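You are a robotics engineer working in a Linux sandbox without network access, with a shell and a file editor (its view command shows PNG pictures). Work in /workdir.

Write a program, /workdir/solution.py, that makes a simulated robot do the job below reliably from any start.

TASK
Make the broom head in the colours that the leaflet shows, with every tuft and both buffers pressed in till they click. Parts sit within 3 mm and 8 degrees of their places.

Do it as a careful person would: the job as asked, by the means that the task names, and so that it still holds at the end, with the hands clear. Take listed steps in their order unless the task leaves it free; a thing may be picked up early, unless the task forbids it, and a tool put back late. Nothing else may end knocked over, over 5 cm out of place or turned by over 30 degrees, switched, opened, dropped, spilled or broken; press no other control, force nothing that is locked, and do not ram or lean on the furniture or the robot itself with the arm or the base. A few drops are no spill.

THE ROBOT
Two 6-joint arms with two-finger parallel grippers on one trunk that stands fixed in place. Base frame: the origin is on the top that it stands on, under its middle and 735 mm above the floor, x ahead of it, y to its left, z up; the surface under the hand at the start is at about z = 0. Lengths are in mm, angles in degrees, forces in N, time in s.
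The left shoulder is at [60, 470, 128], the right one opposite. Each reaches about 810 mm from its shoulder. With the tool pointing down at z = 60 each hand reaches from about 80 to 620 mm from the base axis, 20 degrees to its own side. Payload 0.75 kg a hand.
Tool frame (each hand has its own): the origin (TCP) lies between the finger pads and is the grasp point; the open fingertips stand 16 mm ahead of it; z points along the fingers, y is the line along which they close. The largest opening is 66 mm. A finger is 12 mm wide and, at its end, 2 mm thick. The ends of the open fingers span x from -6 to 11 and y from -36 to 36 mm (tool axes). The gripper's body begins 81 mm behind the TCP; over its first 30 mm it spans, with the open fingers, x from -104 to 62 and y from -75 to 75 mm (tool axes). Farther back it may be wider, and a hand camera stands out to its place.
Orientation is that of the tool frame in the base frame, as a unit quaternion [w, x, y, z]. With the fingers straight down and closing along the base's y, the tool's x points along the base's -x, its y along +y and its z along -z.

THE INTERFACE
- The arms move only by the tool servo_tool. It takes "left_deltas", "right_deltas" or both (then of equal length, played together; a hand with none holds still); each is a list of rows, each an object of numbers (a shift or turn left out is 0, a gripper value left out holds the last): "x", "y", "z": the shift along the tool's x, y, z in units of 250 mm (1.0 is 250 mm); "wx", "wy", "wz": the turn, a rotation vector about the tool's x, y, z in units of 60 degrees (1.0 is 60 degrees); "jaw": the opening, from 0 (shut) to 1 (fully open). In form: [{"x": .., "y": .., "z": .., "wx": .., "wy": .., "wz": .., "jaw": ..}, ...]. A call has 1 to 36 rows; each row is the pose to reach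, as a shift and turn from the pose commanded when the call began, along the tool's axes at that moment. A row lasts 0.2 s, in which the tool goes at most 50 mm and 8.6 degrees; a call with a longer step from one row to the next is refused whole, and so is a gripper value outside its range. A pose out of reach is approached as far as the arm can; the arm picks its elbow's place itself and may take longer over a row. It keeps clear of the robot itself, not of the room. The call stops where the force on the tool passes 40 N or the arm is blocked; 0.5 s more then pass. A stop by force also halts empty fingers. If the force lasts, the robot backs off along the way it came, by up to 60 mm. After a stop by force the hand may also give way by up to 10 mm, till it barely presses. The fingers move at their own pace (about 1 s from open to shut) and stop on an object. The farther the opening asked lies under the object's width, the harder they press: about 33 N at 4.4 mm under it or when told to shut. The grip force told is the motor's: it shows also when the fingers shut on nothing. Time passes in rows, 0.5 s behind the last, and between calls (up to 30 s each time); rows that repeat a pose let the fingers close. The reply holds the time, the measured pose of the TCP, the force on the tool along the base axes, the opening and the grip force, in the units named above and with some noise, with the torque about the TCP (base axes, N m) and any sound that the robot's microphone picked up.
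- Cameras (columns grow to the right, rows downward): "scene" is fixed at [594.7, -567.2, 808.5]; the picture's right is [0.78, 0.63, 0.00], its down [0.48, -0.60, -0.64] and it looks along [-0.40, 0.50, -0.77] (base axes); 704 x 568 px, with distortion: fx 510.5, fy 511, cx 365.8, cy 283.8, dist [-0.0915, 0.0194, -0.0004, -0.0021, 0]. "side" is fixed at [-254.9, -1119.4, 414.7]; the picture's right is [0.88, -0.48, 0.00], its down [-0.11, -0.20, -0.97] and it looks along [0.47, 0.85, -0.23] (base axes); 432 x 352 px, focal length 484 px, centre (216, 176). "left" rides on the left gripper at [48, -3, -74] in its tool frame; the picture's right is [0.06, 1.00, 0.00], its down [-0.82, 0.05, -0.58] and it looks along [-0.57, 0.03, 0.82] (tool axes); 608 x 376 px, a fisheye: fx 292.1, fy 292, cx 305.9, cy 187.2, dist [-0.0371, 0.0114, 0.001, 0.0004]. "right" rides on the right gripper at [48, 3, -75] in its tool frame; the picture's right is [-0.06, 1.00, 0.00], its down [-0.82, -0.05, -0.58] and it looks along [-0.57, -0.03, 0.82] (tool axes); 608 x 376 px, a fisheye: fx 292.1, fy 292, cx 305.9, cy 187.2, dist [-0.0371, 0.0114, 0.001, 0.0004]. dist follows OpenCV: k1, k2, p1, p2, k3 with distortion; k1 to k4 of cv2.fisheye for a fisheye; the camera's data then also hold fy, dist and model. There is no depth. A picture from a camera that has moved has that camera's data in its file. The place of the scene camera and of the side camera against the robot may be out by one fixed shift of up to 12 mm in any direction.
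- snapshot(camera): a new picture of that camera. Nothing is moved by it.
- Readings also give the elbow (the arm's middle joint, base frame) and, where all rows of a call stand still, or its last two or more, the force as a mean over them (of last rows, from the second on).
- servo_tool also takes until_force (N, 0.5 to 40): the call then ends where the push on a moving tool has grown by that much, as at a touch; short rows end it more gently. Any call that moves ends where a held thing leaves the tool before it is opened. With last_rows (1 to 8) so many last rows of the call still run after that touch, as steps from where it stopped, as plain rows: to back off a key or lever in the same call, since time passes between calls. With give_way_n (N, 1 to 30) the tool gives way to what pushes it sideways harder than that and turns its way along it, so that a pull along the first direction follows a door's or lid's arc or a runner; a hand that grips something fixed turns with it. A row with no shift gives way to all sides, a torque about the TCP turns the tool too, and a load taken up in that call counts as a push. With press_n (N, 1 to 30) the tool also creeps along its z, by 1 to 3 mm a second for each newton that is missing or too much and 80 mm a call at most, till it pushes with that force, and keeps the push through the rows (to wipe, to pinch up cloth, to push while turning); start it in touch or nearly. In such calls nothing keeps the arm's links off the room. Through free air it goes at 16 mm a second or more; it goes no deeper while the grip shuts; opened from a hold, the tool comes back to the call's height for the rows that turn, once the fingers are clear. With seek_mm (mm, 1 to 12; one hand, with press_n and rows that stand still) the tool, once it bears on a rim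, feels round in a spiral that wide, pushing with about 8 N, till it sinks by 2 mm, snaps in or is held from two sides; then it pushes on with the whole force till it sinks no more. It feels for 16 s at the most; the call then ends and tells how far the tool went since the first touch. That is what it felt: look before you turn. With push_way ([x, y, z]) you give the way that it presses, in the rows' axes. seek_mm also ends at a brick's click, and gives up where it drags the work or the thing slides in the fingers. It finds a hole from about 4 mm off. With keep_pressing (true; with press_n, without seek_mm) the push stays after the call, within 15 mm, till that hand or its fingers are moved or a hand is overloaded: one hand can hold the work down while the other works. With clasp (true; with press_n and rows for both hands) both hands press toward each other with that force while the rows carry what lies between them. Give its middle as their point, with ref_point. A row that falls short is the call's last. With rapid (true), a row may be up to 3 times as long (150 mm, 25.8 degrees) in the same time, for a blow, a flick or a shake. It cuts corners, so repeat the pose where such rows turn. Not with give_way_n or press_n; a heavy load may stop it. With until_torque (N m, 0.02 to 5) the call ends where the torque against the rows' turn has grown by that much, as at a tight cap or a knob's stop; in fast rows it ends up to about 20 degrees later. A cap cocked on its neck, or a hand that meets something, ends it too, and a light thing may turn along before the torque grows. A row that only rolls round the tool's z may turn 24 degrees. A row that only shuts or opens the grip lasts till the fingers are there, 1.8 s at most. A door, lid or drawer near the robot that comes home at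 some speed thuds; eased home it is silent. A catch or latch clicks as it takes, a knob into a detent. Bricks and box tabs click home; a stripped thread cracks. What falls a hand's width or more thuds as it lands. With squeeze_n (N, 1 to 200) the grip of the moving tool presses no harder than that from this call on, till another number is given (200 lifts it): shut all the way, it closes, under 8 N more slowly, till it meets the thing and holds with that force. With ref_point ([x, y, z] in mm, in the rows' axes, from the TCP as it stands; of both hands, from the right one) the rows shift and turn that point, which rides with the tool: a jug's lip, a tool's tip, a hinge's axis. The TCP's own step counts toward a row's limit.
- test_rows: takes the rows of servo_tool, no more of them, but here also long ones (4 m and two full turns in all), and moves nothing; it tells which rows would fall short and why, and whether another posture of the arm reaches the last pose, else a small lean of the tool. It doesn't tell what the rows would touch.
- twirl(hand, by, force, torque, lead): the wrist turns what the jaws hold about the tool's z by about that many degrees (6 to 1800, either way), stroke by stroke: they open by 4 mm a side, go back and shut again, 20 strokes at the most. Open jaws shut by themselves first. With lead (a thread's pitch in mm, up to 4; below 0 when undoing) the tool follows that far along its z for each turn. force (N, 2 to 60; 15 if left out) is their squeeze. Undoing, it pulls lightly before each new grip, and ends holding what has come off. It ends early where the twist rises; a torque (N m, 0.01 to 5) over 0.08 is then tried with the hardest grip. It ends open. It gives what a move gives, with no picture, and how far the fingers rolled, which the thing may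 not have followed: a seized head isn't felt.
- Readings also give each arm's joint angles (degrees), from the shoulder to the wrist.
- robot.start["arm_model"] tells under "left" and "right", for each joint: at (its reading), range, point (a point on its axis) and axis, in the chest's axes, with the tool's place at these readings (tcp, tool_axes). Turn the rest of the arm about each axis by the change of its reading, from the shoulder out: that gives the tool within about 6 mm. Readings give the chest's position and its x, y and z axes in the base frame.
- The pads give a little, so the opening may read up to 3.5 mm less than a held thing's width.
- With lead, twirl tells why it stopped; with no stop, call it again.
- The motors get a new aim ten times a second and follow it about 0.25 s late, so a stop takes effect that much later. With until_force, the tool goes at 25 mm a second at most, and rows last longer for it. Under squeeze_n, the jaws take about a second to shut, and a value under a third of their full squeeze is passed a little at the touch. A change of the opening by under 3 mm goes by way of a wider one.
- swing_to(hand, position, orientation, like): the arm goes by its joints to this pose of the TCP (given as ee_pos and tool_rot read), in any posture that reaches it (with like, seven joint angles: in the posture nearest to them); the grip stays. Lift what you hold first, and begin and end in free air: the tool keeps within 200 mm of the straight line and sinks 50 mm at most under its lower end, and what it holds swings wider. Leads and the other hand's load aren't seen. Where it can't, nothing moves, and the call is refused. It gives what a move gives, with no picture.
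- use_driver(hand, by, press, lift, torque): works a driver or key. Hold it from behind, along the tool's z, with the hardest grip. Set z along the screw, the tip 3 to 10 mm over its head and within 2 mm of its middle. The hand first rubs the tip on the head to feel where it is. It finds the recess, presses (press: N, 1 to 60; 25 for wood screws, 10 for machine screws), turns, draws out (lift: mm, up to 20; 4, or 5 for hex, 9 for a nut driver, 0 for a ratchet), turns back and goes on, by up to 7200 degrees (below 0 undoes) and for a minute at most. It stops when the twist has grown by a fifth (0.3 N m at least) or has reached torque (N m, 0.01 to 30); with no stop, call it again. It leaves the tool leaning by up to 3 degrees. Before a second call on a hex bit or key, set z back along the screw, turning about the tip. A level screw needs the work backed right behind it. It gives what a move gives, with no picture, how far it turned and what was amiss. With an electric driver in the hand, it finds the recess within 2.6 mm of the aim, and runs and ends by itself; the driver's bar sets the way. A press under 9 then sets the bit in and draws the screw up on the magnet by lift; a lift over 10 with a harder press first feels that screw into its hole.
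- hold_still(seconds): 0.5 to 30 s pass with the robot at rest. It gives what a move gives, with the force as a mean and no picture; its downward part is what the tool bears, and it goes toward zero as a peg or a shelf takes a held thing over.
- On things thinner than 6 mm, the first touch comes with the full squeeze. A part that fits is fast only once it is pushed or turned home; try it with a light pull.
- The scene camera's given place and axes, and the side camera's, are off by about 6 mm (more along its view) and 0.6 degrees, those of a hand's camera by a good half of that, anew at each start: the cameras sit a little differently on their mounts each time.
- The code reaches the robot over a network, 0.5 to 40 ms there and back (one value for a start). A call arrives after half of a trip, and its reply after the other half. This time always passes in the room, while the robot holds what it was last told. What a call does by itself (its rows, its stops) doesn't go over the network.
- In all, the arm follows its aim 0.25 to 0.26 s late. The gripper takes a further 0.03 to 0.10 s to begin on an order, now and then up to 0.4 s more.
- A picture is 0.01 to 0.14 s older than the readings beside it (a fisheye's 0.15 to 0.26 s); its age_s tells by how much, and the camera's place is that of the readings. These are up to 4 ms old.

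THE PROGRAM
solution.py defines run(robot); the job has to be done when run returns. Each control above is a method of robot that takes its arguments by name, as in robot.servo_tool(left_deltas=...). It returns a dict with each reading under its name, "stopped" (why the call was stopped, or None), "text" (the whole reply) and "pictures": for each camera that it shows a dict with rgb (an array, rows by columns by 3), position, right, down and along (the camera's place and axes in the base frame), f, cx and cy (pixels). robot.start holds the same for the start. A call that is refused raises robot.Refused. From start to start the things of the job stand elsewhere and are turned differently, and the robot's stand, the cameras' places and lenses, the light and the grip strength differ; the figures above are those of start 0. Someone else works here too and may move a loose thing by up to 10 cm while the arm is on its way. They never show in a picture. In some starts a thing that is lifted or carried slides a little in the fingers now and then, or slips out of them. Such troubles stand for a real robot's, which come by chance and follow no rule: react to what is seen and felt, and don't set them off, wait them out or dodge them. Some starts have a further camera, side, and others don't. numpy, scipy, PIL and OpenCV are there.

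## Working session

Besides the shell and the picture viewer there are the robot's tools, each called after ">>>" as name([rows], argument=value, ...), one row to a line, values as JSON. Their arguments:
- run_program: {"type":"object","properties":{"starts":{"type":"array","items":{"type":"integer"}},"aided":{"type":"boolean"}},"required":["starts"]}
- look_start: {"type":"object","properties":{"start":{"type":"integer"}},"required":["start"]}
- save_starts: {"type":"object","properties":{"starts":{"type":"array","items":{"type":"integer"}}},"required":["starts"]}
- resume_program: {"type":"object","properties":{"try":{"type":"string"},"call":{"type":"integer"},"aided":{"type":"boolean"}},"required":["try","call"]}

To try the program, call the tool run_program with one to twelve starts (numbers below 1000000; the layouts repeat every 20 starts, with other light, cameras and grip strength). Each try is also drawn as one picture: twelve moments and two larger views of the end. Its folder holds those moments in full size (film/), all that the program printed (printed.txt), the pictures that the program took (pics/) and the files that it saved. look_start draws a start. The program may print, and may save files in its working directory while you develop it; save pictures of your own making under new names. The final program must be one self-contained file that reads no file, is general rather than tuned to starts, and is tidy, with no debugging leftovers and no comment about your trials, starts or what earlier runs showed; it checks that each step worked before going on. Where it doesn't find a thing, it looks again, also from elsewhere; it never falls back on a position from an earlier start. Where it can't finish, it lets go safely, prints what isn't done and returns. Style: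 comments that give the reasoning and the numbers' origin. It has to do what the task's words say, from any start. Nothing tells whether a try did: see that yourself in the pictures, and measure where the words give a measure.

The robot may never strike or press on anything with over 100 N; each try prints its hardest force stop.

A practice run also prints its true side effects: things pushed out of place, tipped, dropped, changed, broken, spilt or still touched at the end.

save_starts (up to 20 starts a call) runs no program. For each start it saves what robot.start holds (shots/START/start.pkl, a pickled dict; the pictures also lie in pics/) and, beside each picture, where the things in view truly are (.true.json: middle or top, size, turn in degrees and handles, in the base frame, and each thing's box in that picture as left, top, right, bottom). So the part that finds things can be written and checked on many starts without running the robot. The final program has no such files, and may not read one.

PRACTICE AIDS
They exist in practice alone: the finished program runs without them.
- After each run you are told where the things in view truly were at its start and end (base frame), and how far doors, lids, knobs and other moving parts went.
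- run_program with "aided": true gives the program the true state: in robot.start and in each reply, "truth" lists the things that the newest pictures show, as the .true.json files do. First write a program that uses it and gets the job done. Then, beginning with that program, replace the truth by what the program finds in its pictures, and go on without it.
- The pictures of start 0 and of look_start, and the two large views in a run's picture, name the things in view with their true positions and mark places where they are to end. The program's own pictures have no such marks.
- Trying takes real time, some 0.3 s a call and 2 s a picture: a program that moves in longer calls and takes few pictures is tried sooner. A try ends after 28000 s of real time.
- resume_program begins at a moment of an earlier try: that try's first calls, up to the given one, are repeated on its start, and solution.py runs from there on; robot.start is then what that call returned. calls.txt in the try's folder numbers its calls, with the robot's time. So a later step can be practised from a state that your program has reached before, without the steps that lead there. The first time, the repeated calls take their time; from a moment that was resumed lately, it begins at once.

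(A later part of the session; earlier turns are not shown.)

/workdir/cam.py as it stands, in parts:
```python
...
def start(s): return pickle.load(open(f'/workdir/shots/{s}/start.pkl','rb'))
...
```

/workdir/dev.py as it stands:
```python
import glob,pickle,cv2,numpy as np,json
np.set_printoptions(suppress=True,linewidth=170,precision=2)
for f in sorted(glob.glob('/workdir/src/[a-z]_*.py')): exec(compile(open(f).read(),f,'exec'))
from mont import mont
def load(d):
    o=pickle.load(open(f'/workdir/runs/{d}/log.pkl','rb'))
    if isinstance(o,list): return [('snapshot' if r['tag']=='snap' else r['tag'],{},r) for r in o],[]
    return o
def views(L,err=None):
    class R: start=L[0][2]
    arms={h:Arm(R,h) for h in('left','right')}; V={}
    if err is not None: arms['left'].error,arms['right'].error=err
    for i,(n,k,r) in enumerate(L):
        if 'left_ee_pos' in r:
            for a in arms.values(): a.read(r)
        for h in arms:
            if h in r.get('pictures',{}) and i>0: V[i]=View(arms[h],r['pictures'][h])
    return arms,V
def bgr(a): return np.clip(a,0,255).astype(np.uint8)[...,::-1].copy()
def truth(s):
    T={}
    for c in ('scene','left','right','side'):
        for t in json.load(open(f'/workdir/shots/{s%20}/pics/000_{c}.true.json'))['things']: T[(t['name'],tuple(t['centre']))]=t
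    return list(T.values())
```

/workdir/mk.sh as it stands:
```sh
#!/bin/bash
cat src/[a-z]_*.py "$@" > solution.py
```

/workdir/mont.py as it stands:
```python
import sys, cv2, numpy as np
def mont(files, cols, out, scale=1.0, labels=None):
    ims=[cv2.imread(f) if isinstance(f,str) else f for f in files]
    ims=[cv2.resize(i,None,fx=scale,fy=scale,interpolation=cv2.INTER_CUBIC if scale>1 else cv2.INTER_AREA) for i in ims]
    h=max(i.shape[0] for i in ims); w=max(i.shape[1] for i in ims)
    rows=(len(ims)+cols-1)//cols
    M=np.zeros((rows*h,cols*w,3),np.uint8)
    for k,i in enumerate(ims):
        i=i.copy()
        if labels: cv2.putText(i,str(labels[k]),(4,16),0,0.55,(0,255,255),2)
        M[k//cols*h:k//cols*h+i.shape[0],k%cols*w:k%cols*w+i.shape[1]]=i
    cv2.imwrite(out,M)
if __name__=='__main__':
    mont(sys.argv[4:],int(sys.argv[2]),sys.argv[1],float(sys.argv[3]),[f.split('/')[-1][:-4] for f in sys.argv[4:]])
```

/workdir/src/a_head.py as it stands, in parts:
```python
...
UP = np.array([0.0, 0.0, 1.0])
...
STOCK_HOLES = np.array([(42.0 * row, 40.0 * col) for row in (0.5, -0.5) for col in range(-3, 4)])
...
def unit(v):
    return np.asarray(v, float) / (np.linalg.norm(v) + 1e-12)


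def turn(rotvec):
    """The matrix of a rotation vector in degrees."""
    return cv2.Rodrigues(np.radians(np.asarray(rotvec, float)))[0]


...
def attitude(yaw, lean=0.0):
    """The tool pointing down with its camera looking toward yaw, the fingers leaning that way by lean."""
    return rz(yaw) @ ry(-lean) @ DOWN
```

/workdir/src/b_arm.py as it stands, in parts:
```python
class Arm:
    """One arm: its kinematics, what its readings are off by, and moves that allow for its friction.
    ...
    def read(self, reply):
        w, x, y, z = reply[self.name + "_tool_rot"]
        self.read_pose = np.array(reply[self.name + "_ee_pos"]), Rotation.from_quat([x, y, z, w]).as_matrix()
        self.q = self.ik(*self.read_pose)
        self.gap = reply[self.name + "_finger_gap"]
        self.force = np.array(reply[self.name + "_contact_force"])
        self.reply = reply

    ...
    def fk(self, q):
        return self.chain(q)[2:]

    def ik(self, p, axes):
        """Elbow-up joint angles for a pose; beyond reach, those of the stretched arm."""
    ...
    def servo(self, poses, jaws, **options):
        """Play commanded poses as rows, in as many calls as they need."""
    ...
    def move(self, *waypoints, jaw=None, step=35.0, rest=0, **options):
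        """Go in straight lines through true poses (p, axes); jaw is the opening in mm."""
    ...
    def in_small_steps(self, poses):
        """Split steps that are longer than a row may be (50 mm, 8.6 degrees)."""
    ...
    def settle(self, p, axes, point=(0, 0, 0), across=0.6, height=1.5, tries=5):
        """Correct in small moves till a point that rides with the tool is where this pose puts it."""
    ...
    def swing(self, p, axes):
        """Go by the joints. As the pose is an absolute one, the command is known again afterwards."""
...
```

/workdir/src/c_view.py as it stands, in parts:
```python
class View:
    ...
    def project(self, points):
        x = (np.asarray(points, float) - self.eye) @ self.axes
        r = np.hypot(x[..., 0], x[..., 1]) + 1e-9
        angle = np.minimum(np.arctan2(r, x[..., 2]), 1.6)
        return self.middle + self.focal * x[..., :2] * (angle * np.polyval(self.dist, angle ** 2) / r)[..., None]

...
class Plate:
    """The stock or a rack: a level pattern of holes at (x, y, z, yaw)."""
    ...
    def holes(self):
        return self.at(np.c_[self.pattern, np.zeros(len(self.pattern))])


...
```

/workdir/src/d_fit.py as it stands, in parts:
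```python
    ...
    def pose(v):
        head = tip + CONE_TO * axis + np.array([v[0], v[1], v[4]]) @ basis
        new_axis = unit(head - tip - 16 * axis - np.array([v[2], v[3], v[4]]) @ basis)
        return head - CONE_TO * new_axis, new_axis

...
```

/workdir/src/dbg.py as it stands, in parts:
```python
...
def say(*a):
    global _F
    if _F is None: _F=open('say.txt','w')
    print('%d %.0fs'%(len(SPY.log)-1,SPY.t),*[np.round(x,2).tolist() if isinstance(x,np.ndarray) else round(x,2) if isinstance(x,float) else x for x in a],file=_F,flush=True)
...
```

```bash
cd /workdir && ls runs/005_start0 runs/005_start0/film; cat runs/005_start0/printed.txt | tail -30; grep -n -i -E "click|sound" runs/005_start0/*.txt | head; sed -n 12,70p runs/005_start0/say.txt
```

```text
runs/005_start0:
calls.txt
film
film.png
log.pkl
pics
printed.txt
say.txt
solution.py

runs/005_start0/film:
00_0s.png
01_18s.png
02_40s.png
03_55s.png
04_81s.png
05_98s.png
06_116s.png
07_137s.png
08_162s.png
09_192s.png
10_225s.png
11_255s.png
39 53s right 5 2 [262.78, -33.4, 35.43, 0.22] [-0.28, 0.04, -0.34, 1.24, -1.07, -4.12, -3.52, 1.5, -0.69, -0.1, -0.27, -0.16, -0.3, -0.07] 2.64
43 59s standing [295.8, -347.65, 12.0] [291.0, -349.0, 52.0] 13.51
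44 60s settle [0.06, 0.02, -1.4]
45 62s gap 20.5 [16.7, 0.06, 67.12] [-0.21, -0.0, -0.98]
59 84s held [16.86, -1.12, 67.07] [-0.27, 0.01, -0.96] 15.13 hole [0.2, -0.16, 0.0] 6.71 1.0 0
66 90s settle [-0.02, 0.01, -0.54]
68 91s again [17.41, 0.07, 66.92] [-0.28, -0.0, -0.96] 15.94 4
69 92s   down [-1.67, 0.7, -1.14] [-0.1, -0.7, 0.7]
70 93s   down [-1.67, 0.7, -1.24] [-0.1, 0.9, 1.9]
71 94s   down [-0.74, 0.3, -2.27] [0.5, -0.6, 2.3]
72 95s   down [-0.2, -0.79, -6.42] [0.8, -0.9, 2.0]
73 96s   down [0.06, -0.4, -7.1] [0.3, 0.7, 1.3]
74 97s   down [-0.14, -0.96, -9.52] [2.0, -0.7, 0.7]
77 99s in [0.05, -0.01, -14.33] [1.8, 3.3, 0.5]
78 100s   press 4 [-0.01, -0.16, -14.71] [2.6, 2.0, 1.8] 20.5
79 101s   press 8 [0.21, -0.64, -14.79] [0.9, 2.0, 4.3] 20.5
80 102s   press 12 [0.12, -1.11, -14.81] [2.4, 1.5, 7.6] 20.5
81 102s   press 16 [0.15, -1.24, -14.92] [0.6, 0.6, 9.1] 20.5
82 103s   press 20 [0.03, -1.38, -14.93] [2.3, 0.7, 13.1] 20.5
83 104s   press 24 [0.15, -1.44, -15.03] [1.6, 0.6, 17.9] 20.5
84 105s   press 28 [0.15, -1.44, -15.03] [1.8, -0.8, 20.8] 20.5
85 106s   press 32 [0.15, -1.24, -14.92] [1.4, 0.4, 26.1] 20.5
86 107s   press 36 [-0.06, -1.28, -15.02] [1.0, -2.3, 28.5] 20.5
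89 109s unload [-0.4, -0.75, -14.7] [0.9, 0.1, 1.6]
90 110s open [-1.33, -0.17, -14.68]
93 113s {'name': 'golden tuft', 'centre': [280.0, -35.0, 62.0], 'size': [25.0, 25.0, 80.0], 'yaw': -60.0, 'tilt': 0, 'foot_top_z': [22.0, 102.0]}
96 117s standing [341.55, -422.65, 12.0] [336.0, -424.0, 52.0] 13.6
102 123s settle [-0.37, 1.34, 0.32]
103 125s gap 20.8 [17.76, -1.1, 68.65] [-0.21, -0.0, -0.98]
107 130s held [19.29, -0.67, 68.23] [-0.23, 0.0, -0.97] 14.95 hole [0.03, -0.24, 0.0] 6.73 0.88 1
117 140s settle [-0.38, -0.93, -0.21]
119 141s again [19.07, -0.2, 68.13] [-0.23, -0.01, -0.97] 15.2 1
120 142s   down [0.41, 0.08, -0.01] [-0.2, 0.0, 1.6]
121 143s   down [-0.19, -0.55, -3.79] [-0.9, 0.1, 1.1]
122 144s   down [-0.31, -0.6, -4.29] [-0.6, 0.5, 0.7]
123 144s   down [-0.21, -0.67, -5.99] [0.0, -0.3, 1.1]
124 145s   down [-0.43, -0.69, -8.98] [0.1, -0.2, 0.8]
125 146s   down [-0.51, -0.86, -9.68] [-0.3, 0.7, 1.3]
128 148s in [0.78, -0.34, -14.4] [1.5, 3.6, 0.3]
129 149s   press 4 [0.81, -0.4, -14.41] [2.3, 2.8, 1.7] 20.8
130 150s   press 8 [0.65, -0.51, -14.5] [0.1, 0.8, 4.4] 20.8
131 151s   press 12 [0.66, -0.61, -14.6] [0.5, 0.1, 8.7] 20.8
132 152s   press 16 [0.77, -0.65, -14.61] [-0.4, 0.6, 9.7] 20.8
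133 153s   press 20 [0.97, -0.85, -14.51] [0.1, 0.1, 13.9] 20.8
134 154s   press 24 [0.85, -0.89, -14.6] [-0.4, -0.5, 16.5] 20.8
135 155s   press 28 [0.73, -1.07, -14.6] [-0.9, -0.9, 21.2] 20.8
136 156s   press 32 [0.74, -0.97, -14.7] [-0.3, -2.8, 26.8] 20.8
137 156s   press 36 [0.79, -0.82, -14.69] [-1.1, -2.1, 29.7] 20.8
140 158s unload [0.51, -0.44, -14.39] [0.5, 1.3, 1.7]
141 160s open [0.19, -0.84, -14.39]
144 162s {'name': 'dark brown tuft', 'centre': [280.0, -75.0, 62.0], 'size': [25.0, 25.0, 80.0], 'yaw': -123.0, 'tilt': 0, 'foot_top_z': [22.0, 102.0]}
147 166s standing [427.7, -409.2, 12.0] [422.0, -411.0, 52.0] 14.03
151 170s settle [-0.23, -0.54, -0.49]
152 172s gap 20.5 [16.36, 0.22, 68.12] [-0.21, -0.0, -0.98]
156 177s held [16.03, 0.07, 67.74] [-0.23, -0.01, -0.97] 15.01 hole [-0.3, -0.39, 0.0] 6.71 1.0 1
166 186s settle [-0.42, 0.23, 0.53]
168 187s again [16.15, 0.08, 67.63] [-0.23, -0.01, -0.97] 14.63 1
169 188s   down [-0.5, 0.83, 2.33] [-1.2, -2.3, 0.4]
170 189s   down [0.44, 0.29, 1.41] [-0.9, -1.1, 0.4]
```

```bash
cd /workdir && python3 -c "
from dev import *
L,K=load('005_start0')
import collections
print(collections.Counter(n for n,_,_ in L))
for i,(n,k,r) in enumerate(L):
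    if i in (62,63,64,65,66,67): print(i,n,r.get('text'))
print([ (i,r['text']) for i,(n,k,r) in enumerate(L) if 'text' in r and ('lick' in r['text'] or 'ound' in r['text'])][:5])
print(L[-1][2].keys())
print(json.dumps(L[-1][2]['truth'][:30],indent=0)[:200])
for t in L[0][2]['truth']: 
    if 'tuft' not in t['name']: print(t)
"

```

```text
Counter({'servo_tool': 164, 'hold_still': 39, 'snapshot': 39, 'swing_to': 2, 'start': 1})
62 servo_tool time_s: 86.4
left_ee_pos: [302.8, 442.5, 278.7]
left_tool_rot: [-0.001, 0.004, 1.0, -0.015]
left_contact_force: [-2.0, -0.3, -0.8]
left_moment: [-0.04, 0.0, 0.03]
left_finger_gap: 66.0
left_grasp_force: 0.0
left_joint angles: [5.1, -21.0, 0.0, 101.6, 1.7, 99.4, 4.9]
left_elbow: [8.0, 475.0, 429.2]
right_ee_pos: [280.4, -39.5, 104.1]
right_tool_rot: [0.12, -0.353, 0.927, 0.051]
right_contact_force: [-0.8, -1.7, -1.1]
right_moment: [0.01, -0.01, -0.06]
right_finger_gap: 20.5
right_grasp_force: 33.5
right_joint angles: [65.1, 18.4, 0.0, 90.5, -6.3, 57.3, 26.1]
right_elbow: [124.2, -332.8, 394.1]
right joints allow a turn about the tool's z of: [150.0, -200.0]
chest position: [-0.0, 0.2, 128.0]
chest axes: [[1.0, 0.0, 0.0], [0.0, 1.0, 0.0], [0.0, 0.0, 1.0]]
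63 servo_tool time_s: 87.3
left_ee_pos: [302.8, 442.5, 278.8]
left_tool_rot: [-0.001, 0.004, 1.0, -0.015]
left_contact_force: [-1.7, 0.3, -1.9]
left_moment: [0.0, -0.04, 0.02]
left_finger_gap: 66.0
left_grasp_force: 0.1
left_joint angles: [5.1, -21.0, 0.0, 101.6, 1.7, 99.4, 4.9]
left_elbow: [8.0, 475.0, 429.2]
right_ee_pos: [282.9, -39.8, 106.7]
right_tool_rot: [0.119, -0.35, 0.928, 0.05]
right_contact_force: [-1.6, -3.4, -0.5]
right_moment: [0.03, -0.04, -0.01]
right_finger_gap: 20.5
right_grasp_force: 33.0
right_joint angles: [64.8, 18.5, 0.0, 89.7, -6.3, 58.2, 26.1]
right_elbow: [124.2, -332.8, 394.1]
right joints allow a turn about the tool's z of: [150.0, -200.0]
chest position: [-0.0, 0.2, 128.0]
chest axes: [[1.0, 0.0, 0.0], [0.0, 1.0, 0.0], [0.0, 0.0, 1.0]]
64 servo_tool time_s: 88.2
left_ee_pos: [302.9, 442.5, 278.9]
left_tool_rot: [-0.001, 0.004, 1.0, -0.015]
left_contact_force: [-1.3, -0.9, -0.9]
left_moment: [-0.07, -0.01, 0.06]
left_finger_gap: 66.0
left_grasp_force: 0.0
left_joint angles: [5.1, -21.0, 0.0, 101.6, 1.7, 99.4, 4.9]
left_elbow: [8.0, 475.0, 429.2]
right_ee_pos: [283.4, -41.7, 102.6]
right_tool_rot: [0.121, -0.352, 0.927, 0.047]
right_contact_force: [0.0, -0.2, 0.4]
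right_moment: [-0.02, 0.02, 0.02]
right_finger_gap: 20.5
right_grasp_force: 33.2
right_joint angles: [64.8, 18.6, 0.0, 90.4, -6.8, 57.5, 26.2]
right_elbow: [124.9, -331.9, 392.9]
right joints allow a turn about the tool's z of: [140.0, -200.0]
chest position: [-0.0, 0.2, 128.0]
chest axes: [[1.0, 0.0, 0.0], [0.0, 1.0, 0.0], [0.0, 0.0, 1.0]]
65 servo_tool time_s: 89.1
left_ee_pos: [303.0, 442.6, 279.0]
left_tool_rot: [0.0, 0.004, 1.0, -0.015]
left_contact_force: [-2.1, -1.2, -1.4]
left_moment: [-0.04, 0.01, 0.04]
left_finger_gap: 66.0
left_grasp_force: 0.1
left_joint angles: [5.0, -21.0, 0.0, 101.6, 1.7, 99.4, 4.9]
left_elbow: [8.0, 475.0, 429.2]
right_ee_pos: [283.4, -39.8, 104.8]
right_tool_rot: [0.12, -0.351, 0.928, 0.046]
right_contact_force: [-1.4, -3.3, 0.9]
right_moment: [-0.04, -0.03, 0.03]
right_finger_gap: 20.5
right_grasp_force: 32.9
right_joint angles: [64.9, 18.9, 0.0, 89.5, -6.7, 58.3, 26.2]
right_elbow: [125.0, -331.1, 392.9]
right joints allow a turn about the tool's z of: [140.0, -200.0]
chest position: [-0.0, 0.2, 128.0]
chest axes: [[1.0, 0.0, 0.0], [0.0, 1.0, 0.0], [0.0, 0.0, 1.0]]
66 servo_tool time_s: 90.0
left_ee_pos: [303.0, 442.6, 279.1]
left_tool_rot: [0.0, 0.004, 1.0, -0.015]
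left_contact_force: [-1.3, -0.6, -1.1]
left_moment: [-0.05, -0.01, 0.01]
left_finger_gap: 66.0
left_grasp_force: 0.1
left_joint angles: [5.0, -21.0, 0.0, 101.5, 1.7, 99.4, 4.9]
left_elbow: [8.0, 475.0, 429.2]
right_ee_pos: [281.8, -39.6, 103.1]
right_tool_rot: [0.119, -0.351, 0.928, 0.047]
right_contact_force: [1.7, 0.9, 0.3]
right_moment: [-0.06, -0.01, 0.07]
right_finger_gap: 20.5
right_grasp_force: 33.1
right_joint angles: [65.1, 18.8, 0.0, 89.9, -6.7, 57.9, 26.5]
right_elbow: [125.0, -331.1, 392.9]
right joints allow a turn about the tool's z of: [140.0, -200.0]
chest position: [-0.0, 0.2, 128.0]
chest axes: [[1.0, 0.0, 0.0], [0.0, 1.0, 0.0], [0.0, 0.0, 1.0]]
67 hold_still time_s: 91.0
left_ee_pos: [303.2, 442.4, 279.1]
left_tool_rot: [0.0, 0.004, 1.0, -0.015]
left_contact_force: [-1.5, 0.6, 0.0]
left_mean force: [-1.4, -0.32, -1.4]
left_moment: [-0.03, -0.03, 0.02]
left_finger_gap: 66.0
left_grasp_force: 0.0
left_joint angles: [5.0, -21.0, 0.0, 101.5, 1.7, 99.4, 4.9]
left_elbow: [8.0, 475.0, 429.2]
right_ee_pos: [281.6, -39.6, 103.0]
right_tool_rot: [0.118, -0.351, 0.928, 0.047]
right_contact_force: [1.0, 3.1, -0.4]
right_mean force: [1.69, 2.59, -0.13]
right_moment: [-0.05, -0.04, 0.03]
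right_finger_gap: 20.5
right_grasp_force: 33.1
right_joint angles: [65.1, 18.8, 0.0, 89.9, -6.7, 57.9, 26.5]
right_elbow: [125.0, -331.1, 392.9]
chest position: [-0.0, 0.2, 128.0]
chest axes: [[1.0, 0.0, 0.0], [0.0, 1.0, 0.0], [0.0, 0.0, 1.0]]
[]
dict_keys(['stopped', 'text', 'taken', 'truth', 'pictures'])
[
{
"name": "cream tuft",
"centre": [
442.0,
222.0,
52.0
],
"size": [
25.0,
25.0,
80.0
],
"yaw": -105.0,
"tilt": 0,
"foot_top_z": [
12.0,
92.0
]
},
{
"name": "cream tuft",
"centre": [
431.0,
50.0,
52.
{'name': 'rubber buffer', 'centre': [288.0, 245.0, 20.0], 'size': [36.0, 34.0, 16.0], 'yaw': -88.0, 'tilt': 0, 'foot_top_z': [12.0, 28.0]}
{'name': 'rubber buffer', 'centre': [316.0, -281.0, 20.0], 'size': [36.0, 34.0, 16.0], 'yaw': 147.0, 'tilt': 0, 'foot_top_z': [12.0, 28.0]}
```

```bash
cd /workdir && sed -n 74,92p runs/005_start0/calls.txt | cut -c1-200; python3 -c "
from dev import *
L,K=load('005_start0')
print(L[77][2]['text'])
print(K[0])
for k in K: print(k[0],k[1])
"
```

```text
74 96.7 s servo_tool
75 97.7 s hold_still
76 97.7 s snapshot
77 98.6 s servo_tool
78 99.7 s servo_tool
79 100.6 s servo_tool
80 101.5 s servo_tool
81 102.5 s servo_tool
82 103.4 s servo_tool
83 104.3 s servo_tool
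84 105.2 s servo_tool
85 106.1 s servo_tool
86 107.0 s servo_tool
87 108.0 s hold_still
88 108.0 s snapshot
89 109.0 s servo_tool
90 110.5 s servo_tool
91 111.6 s servo_tool
92 112.6 s hold_still
time_s: 98.6
left_ee_pos: [303.4, 442.7, 279.3]
left_tool_rot: [0.0, 0.004, 1.0, -0.015]
left_contact_force: [-0.5, 0.0, -0.5]
left_moment: [0.01, 0.01, 0.05]
left_finger_gap: 66.0
left_grasp_force: 0.0
left_joint angles: [5.0, -20.9, 0.0, 101.4, 1.7, 99.4, 4.8]
left_elbow: [9.1, 474.0, 430.0]
right_ee_pos: [281.5, -40.1, 86.8]
right_tool_rot: [0.119, -0.352, 0.927, 0.047]
right_contact_force: [1.8, 3.3, 0.5]
right_moment: [-0.04, -0.03, -0.04]
right_finger_gap: 20.5
right_grasp_force: 33.2
right_joint angles: [65.0, 19.8, 0.0, 91.8, -6.8, 55.1, 26.6]
right_elbow: [125.8, -327.0, 390.1]
right joints allow a turn about the tool's z of: [140.0, -200.0]
chest position: [-0.0, 0.2, 128.0]
chest axes: [[1.0, 0.0, 0.0], [0.0, 1.0, 0.0], [0.0, 0.0, 1.0]]
(40, 'cal', {'err': [array([-0.3 ,  0.51, -0.43,  1.8 ,  0.33,  0.51,  4.71, -0.7 , -4.78, -0.13,  0.19,  0.01, -0.13, -0.08]), array([-0.28,  0.04, -0.34,  1.24, -1.07, -4.12, -3.52,  1.5 , -0.69, -0.1 , -0.27, -0.16, -0.3 , -0.07])], 'plates': [array([262.78, -33.4 ,  35.43,   0.22]), array([386.89, 197.24,  23.61,   0.22]), array([ 389.1 , -263.24,   24.04,    0.25])]})
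40 cal
52 side
55 side
59 held
107 held
156 held
207 held
```

View /workdir/runs/005_start0/film.png

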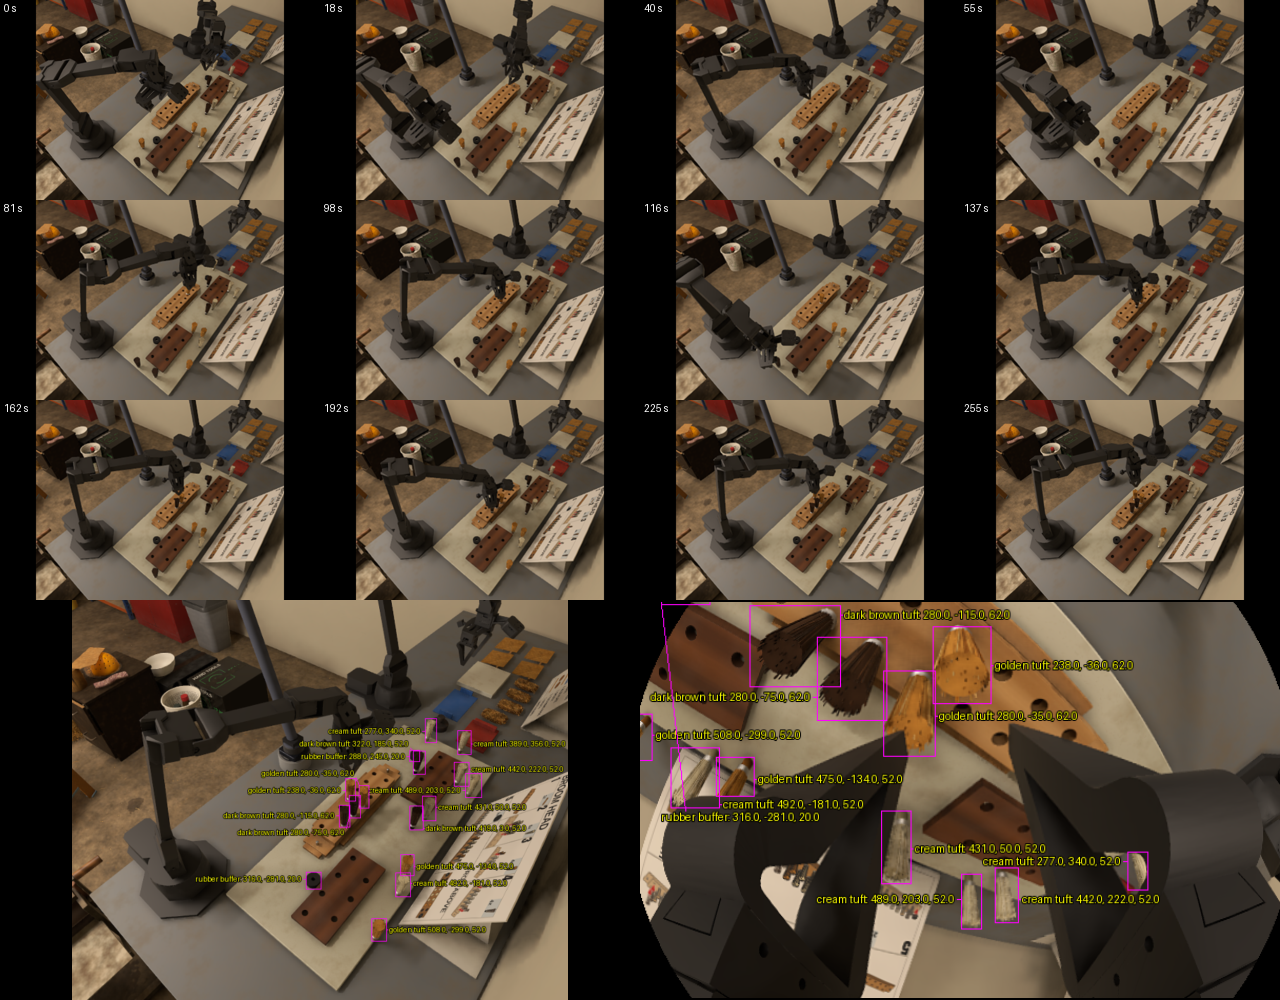

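```bash
cd /workdir && python3 - <<'E'
from dev import *
L,K=load('005_start0')
s=L[0][2]
pickle.dump(dict(arm_model=s['arm_model'],cal=K[0][2]),open('/workdir/state0.pkl','wb'))
E
cat > e5.py <<'E'
STIFF=np.array([400.,230,340,60,100,30])
def give(a,point,force):
    q=a.q; p,axes=a.fk(q); x=p+axes@point
    J=np.array([(lambda f:f[0]+f[1]@point-x)(a.fk(q+d*.01))/.01 for d in np.eye(6)]).T   # mm/deg
    return np.degrees(J.T@force*57.3/1000/STIFF),J
def run(robot):
    print(list(robot.start.keys()))
    S=pickle.load(open('/workdir/state0.pkl','rb'))
    robot.start.setdefault('arm_model',S['arm_model'])
    a=Arm(robot,'right'); a.error=S['cal']['err'][1]
    tip=np.array([17.41,.07,66.92]); hole=np.array([283.9,-33.4,35.43])
    tipnow=lambda: a.pose[0]+a.pose[1]@tip-hole
    p,R=a.pose
    for k in range(8):
        r=robot.servo_tool(right_deltas=[dict(zip('xyz',(a.read_pose[1].T@UP*2.5/250).tolist()))]*2); a.read(r); say('pull',tipnow(),a.force,a.gap,r['stopped'])
    r=robot.snapshot(camera='right'); say([t for t in r['truth'] if 'golden' in t['name'] and t['centre'][0]<300])
    print(open('say.txt').read())
E
./mk.sh e5.py src/dbg.py
```

```text
(no output)
```

>>> resume_program(try="005_start0", call=89, aided=true)

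```text
start 0: the program ran to its end; ended at 116 s after 9 calls; force stops 0; side effects: broom tuft8 is still touched; picture: runs/006_start0/film.png
truly, at the start (base frame, mm): cream tuft middle [442.0, 222.0, 52.0], turned -105.0 degrees; cream tuft middle [431.0, 50.0, 52.0], turned -146.0 degrees; cream tuft middle [492.0, -181.0, 52.0], turned 169.0 degrees; cream tuft middle [389.0, 356.0, 52.0], turned -37.0 degrees; cream tuft middle [277.0, 340.0, 52.0], turned -142.0 degrees; cream tuft middle [489.0, 203.0, 52.0], turned -110.0 degrees; golden tuft middle [475.0, -134.0, 52.0], turned 113.0 degrees; golden tuft middle [426.0, -136.0, 52.0], turned 140.0 degrees; golden tuft middle [291.0, -349.0, 52.0], turned -60.0 degrees; golden tuft middle [508.0, -299.0, 52.0], turned -86.0 degrees; dark brown tuft middle [419.0, 3.0, 52.0], turned 23.0 degrees; dark brown tuft middle [422.0, -411.0, 52.0], turned 90.0 degrees; dark brown tuft middle [336.0, -424.0, 52.0], turned -122.0 degrees; dark brown tuft middle [322.0, 185.0, 52.0], turned -77.0 degrees; rubber buffer middle [288.0, 245.0, 20.0], turned -88.0 degrees; rubber buffer middle [316.0, -281.0, 20.0], turned 147.0 degrees
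truly, at the end (base frame, mm): cream tuft middle [442.0, 222.0, 52.0], turned -105.0 degrees; cream tuft middle [431.0, 50.0, 52.0], turned -146.0 degrees; cream tuft middle [492.0, -181.0, 52.0], turned 169.0 degrees; cream tuft middle [389.0, 356.0, 52.0], turned -37.0 degrees; cream tuft middle [277.0, 340.0, 52.0], turned -142.0 degrees; cream tuft middle [489.0, 203.0, 52.0], turned -110.0 degrees; golden tuft middle [475.0, -134.0, 52.0], turned 113.0 degrees; golden tuft middle [426.0, -136.0, 52.0], turned 140.0 degrees; golden tuft middle [277.0, -39.0, 75.0], turned -61.0 degrees; golden tuft middle [508.0, -299.0, 52.0], turned -86.0 degrees; dark brown tuft middle [419.0, 3.0, 52.0], turned 23.0 degrees; dark brown tuft middle [422.0, -411.0, 52.0], turned 90.0 degrees; dark brown tuft middle [336.0, -424.0, 52.0], turned -122.0 degrees; dark brown tuft middle [322.0, 185.0, 52.0], turned -77.0 degrees; rubber buffer middle [288.0, 245.0, 20.0], turned -88.0 degrees; rubber buffer middle [316.0, -281.0, 20.0], turned 147.0 degrees
['stopped', 'text', 'time_s', 'left_ee_pos', 'left_tool_rot', 'left_contact_force', 'left_moment', 'left_finger_gap', 'left_grasp_force', 'left_joint angles', 'left_elbow', 'right_ee_pos', 'right_tool_rot', 'right_contact_force', 'right_moment', 'right_finger_gap', 'right_grasp_force', 'right_joint angles', 'right_elbow', "right joints allow a turn about the tool's z of", 'chest position', 'chest axes', 'truth', 'pictures', 'arm_model']
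1 110s pull [-1.78, -0.84, -14.38] [1.1, 0.1, -1.1] 20.5 None
2 111s pull [-1.91, -0.98, -14.18] [1.4, 2.3, -1.7] 20.5 None
3 112s pull [-2.23, -1.32, -12.21] [2.2, 1.0, -3.1] 20.5 None
4 113s pull [-2.2, -1.85, -11.53] [1.8, 3.7, -4.8] 20.5 None
5 114s pull [-2.74, -1.69, -10.63] [2.4, 3.4, -3.2] 20.5 None
6 114s pull [-2.36, -1.7, -7.83] [1.6, 2.7, -2.9] 20.5 None
7 115s pull [-2.9, -2.16, -5.85] [0.7, 2.5, -3.3] 20.5 None
8 116s pull [-3.46, -2.92, -1.86] [0.5, 0.6, -1.7] 20.5 None
9 116s [{'name': 'golden tuft', 'centre': [277.0, -39.0, 75.0], 'size': [25.0, 25.0, 80.0], 'yaw': -61.0, 'tilt': 4, 'foot_top_z': [34.0, 116.0]}]
```

```bash
cd /workdir && python3 - <<'E'
from dev import *
L,K=load('005_start0')
arms,V=views(L,K[0][2]['err'])
print(sorted(V))
ims=[]
for i in (52,55):
    v=V[i]; k=[k for k in K if k[0]==i][0][2]
    c=v.project(k['tip']+35*k['axis']).astype(int); print(c)
    ims.append(cv2.resize(bgr(v.rgb)[max(0,c[1]-120):c[1]+120,max(0,c[0]-80):c[0]+80],None,fx=4,fy=4,interpolation=cv2.INTER_CUBIC))
mont(ims,2,'v/a.png')
ims=[]
for i in (76,88,93,243):
    if i not in V: i=max(V)
    v=V[i]; c=v.project(np.array([283.9,-33.4,35.43])).astype(int); print(c)
    ims.append(cv2.resize(bgr(v.rgb)[max(0,c[1]-50):c[1]+60,max(0,c[0]-60):c[0]+60],None,fx=5,fy=5,interpolation=cv2.INTER_CUBIC))
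mont(ims,2,'v/b.png')
E
```

```text
[5, 8, 11, 14, 17, 20, 24, 27, 30, 33, 36, 39, 43, 49, 52, 55, 59, 68, 76, 88, 93, 96, 107, 119, 127, 139, 144, 147, 156, 168, 176, 188, 193, 196, 207, 219, 227, 239, 244]
[293 202]
[295 166]
[299  77]
[300  82]
[298  39]
[264  74]
```

View /workdir/v/a.png

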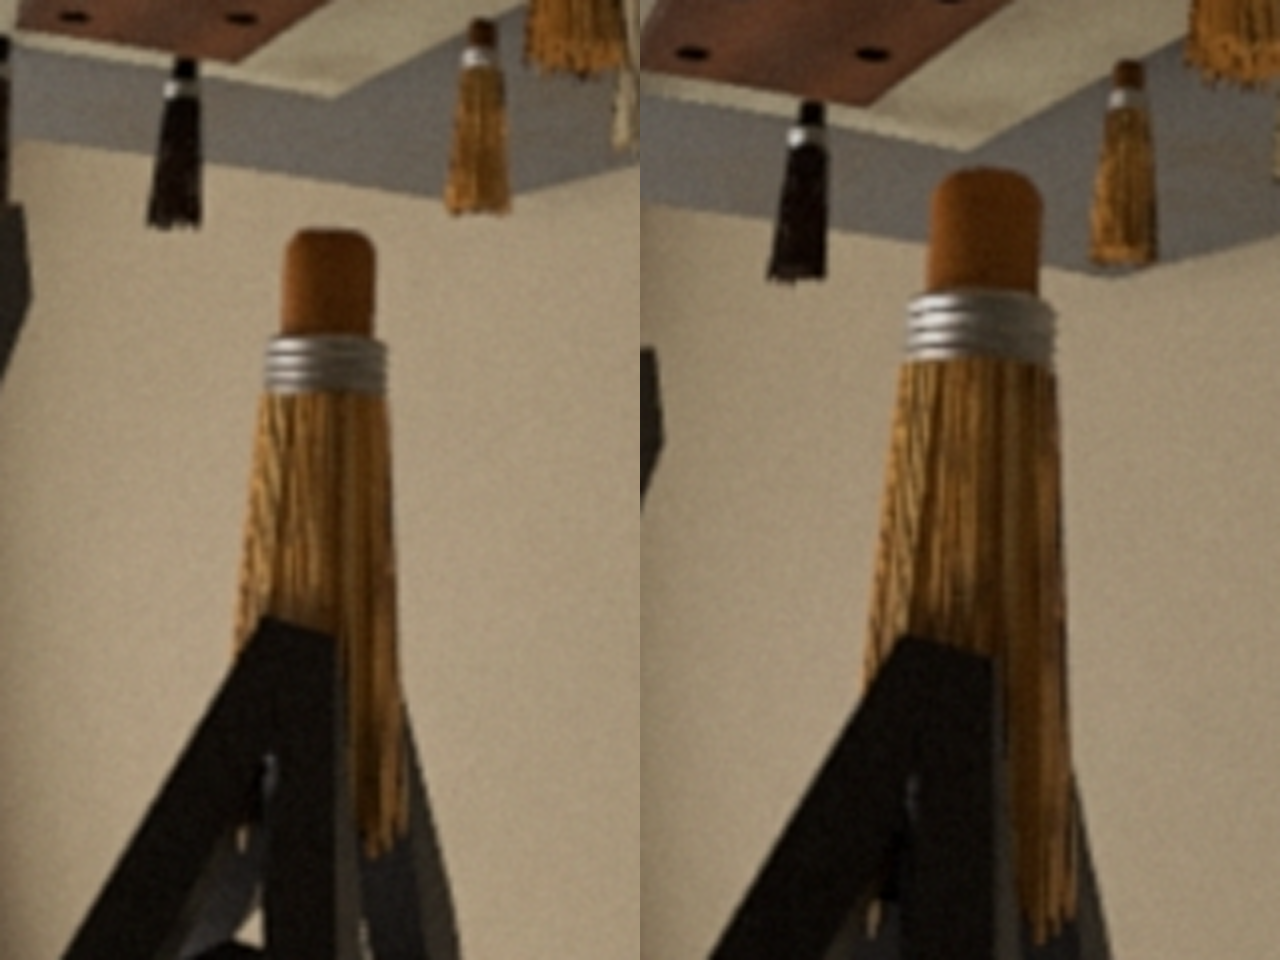

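View /workdir/v/b.png

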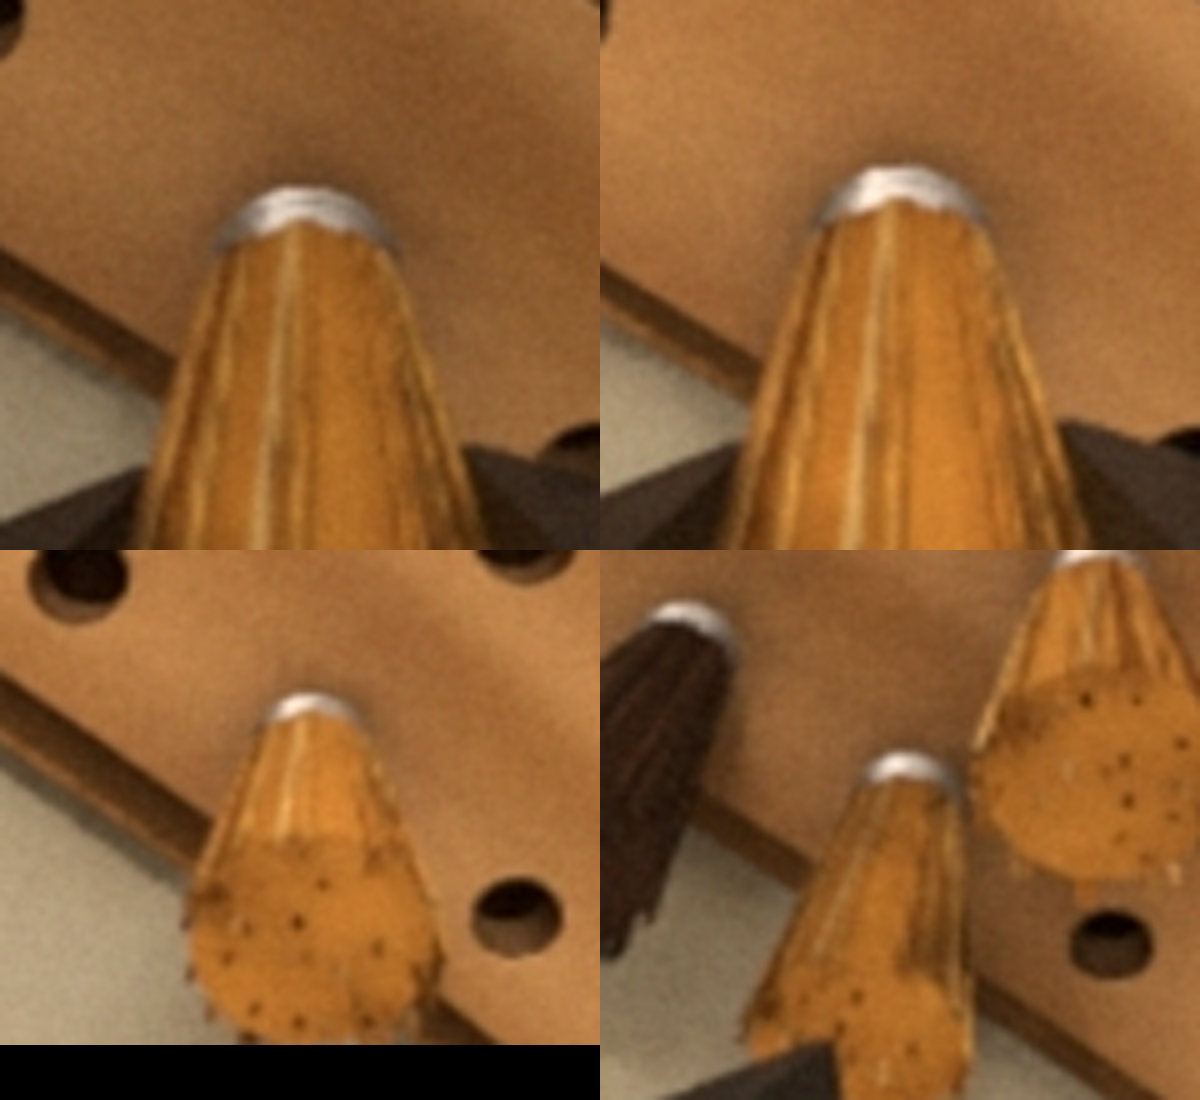

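```bash
cd /workdir && cat > e5.py <<'E'
STIFF=np.array([400.,230,340,60,100,30])
def give(a,point,force):
    q=a.q; p,axes=a.fk(q); x=p+axes@point
    J=np.array([(lambda f:f[0]+f[1]@point-x)(a.fk(q+d*.01))/.01 for d in np.eye(6)]).T   # mm/deg
    return np.degrees(J.T@force*57.3/1000/STIFF),J
def run(robot):
    S=pickle.load(open('/workdir/state0.pkl','rb'))
    a=Arm(robot,'right'); a.error=S['cal']['err'][1]
    tip=np.array([17.41,.07,66.92]); hole=np.array([283.9,-33.4,35.43])
    tipnow=lambda: a.pose[0]+a.pose[1]@tip-hole
    p,R=a.pose
    def rep(tag,r): a.read(r); say(tag,tipnow(),a.force,a.gap,r['stopped'],[l for l in r['text'].split('\n') if not l.startswith(('left','right','chest','time'))])
    w=(a.read_pose[1].T@-UP).tolist()
    r=robot.servo_tool(right_deltas=[{}]*20,press_n=30,push_way=w); rep('press30',r)
    for k in range(10):
        r=robot.servo_tool(right_deltas=[dict(zip('xyz',(a.read_pose[1].T@-UP*5/250).tolist()))]*3); rep('more',r)
        if r['stopped']: break
    r=robot.hold_still(seconds=1); rep('still',r)
    r=robot.snapshot(camera='right'); say([t for t in r['truth'] if 'golden' in t['name'] and t['centre'][0]<300])
    print(open('say.txt').read())
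E
./mk.sh e5.py src/dbg.py
```

```text
(no output)
```

>>> resume_program(try="005_start0", call=89, aided=true)

```text
start 0: the program ran to its end; ended at 125 s after 12 calls; force stops 1, the hardest at 40 N; side effects: broom tuft8 is still touched; picture: runs/007_start0/film.png
truly, at the start (base frame, mm): cream tuft middle [442.0, 222.0, 52.0], turned -105.0 degrees; cream tuft middle [431.0, 50.0, 52.0], turned -146.0 degrees; cream tuft middle [492.0, -181.0, 52.0], turned 169.0 degrees; cream tuft middle [389.0, 356.0, 52.0], turned -37.0 degrees; cream tuft middle [277.0, 340.0, 52.0], turned -142.0 degrees; cream tuft middle [489.0, 203.0, 52.0], turned -110.0 degrees; golden tuft middle [475.0, -134.0, 52.0], turned 113.0 degrees; golden tuft middle [426.0, -136.0, 52.0], turned 140.0 degrees; golden tuft middle [291.0, -349.0, 52.0], turned -60.0 degrees; golden tuft middle [508.0, -299.0, 52.0], turned -86.0 degrees; dark brown tuft middle [419.0, 3.0, 52.0], turned 23.0 degrees; dark brown tuft middle [422.0, -411.0, 52.0], turned 90.0 degrees; dark brown tuft middle [336.0, -424.0, 52.0], turned -122.0 degrees; dark brown tuft middle [322.0, 185.0, 52.0], turned -77.0 degrees; rubber buffer middle [288.0, 245.0, 20.0], turned -88.0 degrees; rubber buffer middle [316.0, -281.0, 20.0], turned 147.0 degrees
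truly, at the end (base frame, mm): cream tuft middle [442.0, 222.0, 52.0], turned -105.0 degrees; cream tuft middle [431.0, 50.0, 52.0], turned -146.0 degrees; cream tuft middle [492.0, -181.0, 52.0], turned 169.0 degrees; cream tuft middle [389.0, 356.0, 52.0], turned -37.0 degrees; cream tuft middle [277.0, 340.0, 52.0], turned -142.0 degrees; cream tuft middle [489.0, 203.0, 52.0], turned -110.0 degrees; golden tuft middle [475.0, -134.0, 52.0], turned 113.0 degrees; golden tuft middle [426.0, -136.0, 52.0], turned 140.0 degrees; golden tuft middle [299.0, -17.0, 60.0], turned -49.0 degrees; golden tuft middle [508.0, -299.0, 52.0], turned -86.0 degrees; dark brown tuft middle [419.0, 3.0, 52.0], turned 23.0 degrees; dark brown tuft middle [422.0, -411.0, 52.0], turned 90.0 degrees; dark brown tuft middle [336.0, -424.0, 52.0], turned -122.0 degrees; dark brown tuft middle [322.0, 185.0, 52.0], turned -77.0 degrees; rubber buffer middle [288.0, 245.0, 20.0], turned -88.0 degrees; rubber buffer middle [316.0, -281.0, 20.0], turned 147.0 degrees
1 114s press30 [18.86, 21.05, -16.96] [0.3, -5.4, 29.5] 20.5 None []
2 115s more [20.58, 23.39, -17.3] [1.4, -5.3, 32.2] 20.5 None []
3 116s more [22.56, 25.44, -17.97] [1.3, -3.7, 33.2] 20.1 None []
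4 117s more [24.38, 27.89, -18.79] [2.0, -5.1, 35.2] 20.1 None []
5 118s more [26.37, 30.43, -19.82] [4.0, -1.2, 35.4] 20.1 None []
6 119s more [29.2, 33.35, -21.77] [4.6, 0.9, 36.8] 19.8 None []
7 120s more [31.72, 35.53, -23.12] [7.2, 4.3, 36.7] 19.5 None []
8 121s more [34.02, 38.01, -25.37] [9.5, 6.7, 35.4] 19.5 None []
9 122s more [36.93, 40.66, -27.71] [12.3, 10.4, 35.6] 19.1 None []
10 123s    reply servo_tool {'stopped': 'stopped in row 3 (right hand): the force on the tool passed its limit at 40 N (the readings are from after the stop); the commanded pose is now the measured one', 'stops so far': '1, the hardest at 40 N', 'stopped in row 3 (right hand)': 'the force on the tool passed its limit at 40 N (the readings are from after the stop); the commanded pose is now the measured one'}
10 123s more [38.61, 43.5, -29.66] [-0.3, 1.2, 4.0] 18.8 stopped in row 3 (right hand): the force on the tool passed its limit at 40 N (the readings are from after the stop); the commanded pose is now the measured one ['stops so far: 1, the hardest at 40 N', 'stopped in row 3 (right hand): the force on the tool passed its limit at 40 N (the readings are from after the stop); the commanded pose is now the measured one']
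11 125s    reply hold_still {'stops so far': '1, the hardest at 40 N'}
11 125s still [39.02, 43.94, -29.03] [0.5, 1.8, 0.7] 18.8 None ['stops so far: 1, the hardest at 40 N']
12 125s [{'name': 'golden tuft', 'centre': [299.0, -17.0, 60.0], 'size': [25.0, 25.0, 80.0], 'yaw': -49.0, 'tilt': 49, 'foot_top_z': [24.0, 96.0]}]
```

```bash
cd /workdir && cat > e5.py <<'E'
STIFF=np.array([400.,230,340,60,100,30])
def give(a,point,force):
    q=a.q; p,axes=a.fk(q); x=p+axes@point
    J=np.array([(lambda f:f[0]+f[1]@point-x)(a.fk(q+d*.01))/.01 for d in np.eye(6)]).T   # mm/deg
    return np.degrees(J.T@force*57.3/1000/STIFF),J
def run(robot):
    S=pickle.load(open('/workdir/state0.pkl','rb'))
    a=Arm(robot,'right'); a.error=S['cal']['err'][1]; stock=Plate(STOCK_HOLES,S['cal']['plates'][0]); hole=stock.holes[1]
    tip=np.array([17.41,.07,66.92]); axis=unit([-.28,0,-.96]); R=attitude(45,12)
    R=turn(np.degrees(np.cross(R@axis,UP)))@R
    tipnow=lambda: a.pose[0]+a.pose[1]@tip-hole
    a.swing(hole+[0,0,40]-R@tip,R)
    P=hole+[0,0,2.5]-R@tip
    a.move((P+[0,0,3],R)); a.move((P,R),rest=1); say('settle',a.settle(P,R,tip,across=.4,height=1,tries=8))
    a.move((hole+[0,0,-12]-R@tip,R),step=2,rest=1); say('in',tipnow(),a.force); base=a.ik(*a.command)
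    for F in range(4,41,4):
        dq,J=give(a,tip,-UP*F); r=a.servo([a.fk(base+dq)]*2,[None]*2); say('  press',F,tipnow(),a.force,a.gap)
        if r['stopped'] or 'click' in r['text']: say(r['text'][-200:]); break
    a.servo(a.in_small_steps([a.fk(a.q+a.sag)]),[None]*9); say('unload',tipnow(),a.force)
    r=robot.snapshot(camera='right'); say([t for t in r['truth'] if 'golden' in t['name'] and t['centre'][0]<300])
    for k in range(5):
        r=robot.servo_tool(right_deltas=[dict(zip('xyz',(a.read_pose[1].T@UP*3/250).tolist()))]*2); a.read(r); say('pull',tipnow(),a.force,a.gap,r['stopped'])
    r=robot.snapshot(camera='right'); say([t for t in r['truth'] if 'golden' in t['name'] and t['centre'][0]<300])
    print(open('say.txt').read())
E
./mk.sh e5.py src/dbg.py
```

```text
(no output)
```

>>> resume_program(try="005_start0", call=59, aided=true)

```text
start 0: the program ran to its end; ended at 111 s after 30 calls; force stops 0; side effects: broom tuft8 is still touched; picture: runs/008_start0/film.png
truly, at the start (base frame, mm): cream tuft middle [442.0, 222.0, 52.0], turned -105.0 degrees; cream tuft middle [431.0, 50.0, 52.0], turned -146.0 degrees; cream tuft middle [492.0, -181.0, 52.0], turned 169.0 degrees; cream tuft middle [389.0, 356.0, 52.0], turned -37.0 degrees; cream tuft middle [277.0, 340.0, 52.0], turned -142.0 degrees; cream tuft middle [489.0, 203.0, 52.0], turned -110.0 degrees; golden tuft middle [475.0, -134.0, 52.0], turned 113.0 degrees; golden tuft middle [426.0, -136.0, 52.0], turned 140.0 degrees; golden tuft middle [291.0, -349.0, 52.0], turned -60.0 degrees; golden tuft middle [508.0, -299.0, 52.0], turned -86.0 degrees; dark brown tuft middle [419.0, 3.0, 52.0], turned 23.0 degrees; dark brown tuft middle [422.0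, -411.0, 52.0], turned 90.0 degrees; dark brown tuft middle [336.0, -424.0, 52.0], turned -122.0 degrees; dark brown tuft middle [322.0, 185.0, 52.0], turned -77.0 degrees; rubber buffer middle [288.0, 245.0, 20.0], turned -88.0 degrees; rubber buffer middle [316.0, -281.0, 20.0], turned 147.0 degrees
truly, at the end (base frame, mm): cream tuft middle [442.0, 222.0, 52.0], turned -105.0 degrees; cream tuft middle [431.0, 50.0, 52.0], turned -146.0 degrees; cream tuft middle [492.0, -181.0, 52.0], turned 169.0 degrees; cream tuft middle [389.0, 356.0, 52.0], turned -37.0 degrees; cream tuft middle [277.0, 340.0, 52.0], turned -142.0 degrees; cream tuft middle [489.0, 203.0, 52.0], turned -110.0 degrees; golden tuft middle [475.0, -134.0, 52.0], turned 113.0 degrees; golden tuft middle [426.0, -136.0, 52.0], turned 140.0 degrees; golden tuft middle [279.0, -116.0, 66.0], turned -60.0 degrees; golden tuft middle [508.0, -299.0, 52.0], turned -86.0 degrees; dark brown tuft middle [419.0, 3.0, 52.0], turned 23.0 degrees; dark brown tuft middle [422.0, -411.0, 52.0], turned 90.0 degrees; dark brown tuft middle [336.0, -424.0, 52.0], turned -122.0 degrees; dark brown tuft middle [322.0, 185.0, 52.0], turned -77.0 degrees; rubber buffer middle [288.0, 245.0, 20.0], turned -88.0 degrees; rubber buffer middle [316.0, -281.0, 20.0], turned 147.0 degrees
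11 94s settle [-0.98, -1.19, -0.38]
12 96s in [0.09, -0.24, -12.96] [-0.3, 0.5, 1.5]
13 97s    reply servo_tool {'heard': 'snap'}
13 97s   press 4 [0.14, 0.26, -14.63] [-0.6, 0.4, 3.7] 20.5
14 98s   press 8 [0.32, 0.16, -14.64] [-0.5, -0.4, 7.8] 20.5
15 99s   press 12 [1.04, -0.0, -14.95] [0.4, 0.1, 11.8] 20.5
16 100s   press 16 [1.26, 0.14, -14.95] [0.5, 0.3, 16.0] 20.5
17 101s   press 20 [1.52, 1.14, -14.81] [0.7, 1.3, 20.3] 20.5
18 102s   press 24 [1.62, 1.24, -14.81] [1.2, 0.0, 21.6] 20.5
19 103s   press 28 [1.75, 1.02, -14.93] [1.0, -0.3, 26.2] 20.5
20 104s   press 32 [1.82, 1.25, -14.91] [1.7, -0.3, 29.5] 20.5
21 104s   press 36 [2.11, 1.52, -14.89] [0.5, 0.2, 33.5] 20.5
22 106s   press 40 [2.12, 1.42, -14.99] [0.4, -1.0, 36.4] 20.5
23 106s unload [2.82, 2.54, -15.06] [0.5, 0.5, 1.0]
24 106s [{'name': 'golden tuft', 'centre': [280.0, -115.0, 62.0], 'size': [25.0, 25.0, 80.0], 'yaw': -60.0, 'tilt': 1, 'foot_top_z': [22.0, 102.0]}]
25 107s pull [2.73, 2.53, -14.96] [1.2, 1.9, -2.1] 20.5 None
26 108s pull [2.43, 2.36, -14.68] [3.0, 3.6, -6.8] 20.5 None
27 109s pull [2.23, 1.99, -13.9] [2.1, 6.7, -7.9] 20.5 None
28 110s pull [1.27, 1.29, -13.14] [3.7, 6.6, -6.9] 20.5 None
29 111s pull [0.37, 0.54, -11.57] [1.4, 4.8, -8.2] 20.5 None
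30 111s [{'name': 'golden tuft', 'centre': [279.0, -116.0, 66.0], 'size': [25.0, 25.0, 80.0], 'yaw': -60.0, 'tilt': 2, 'foot_top_z': [25.0, 106.0]}]
```

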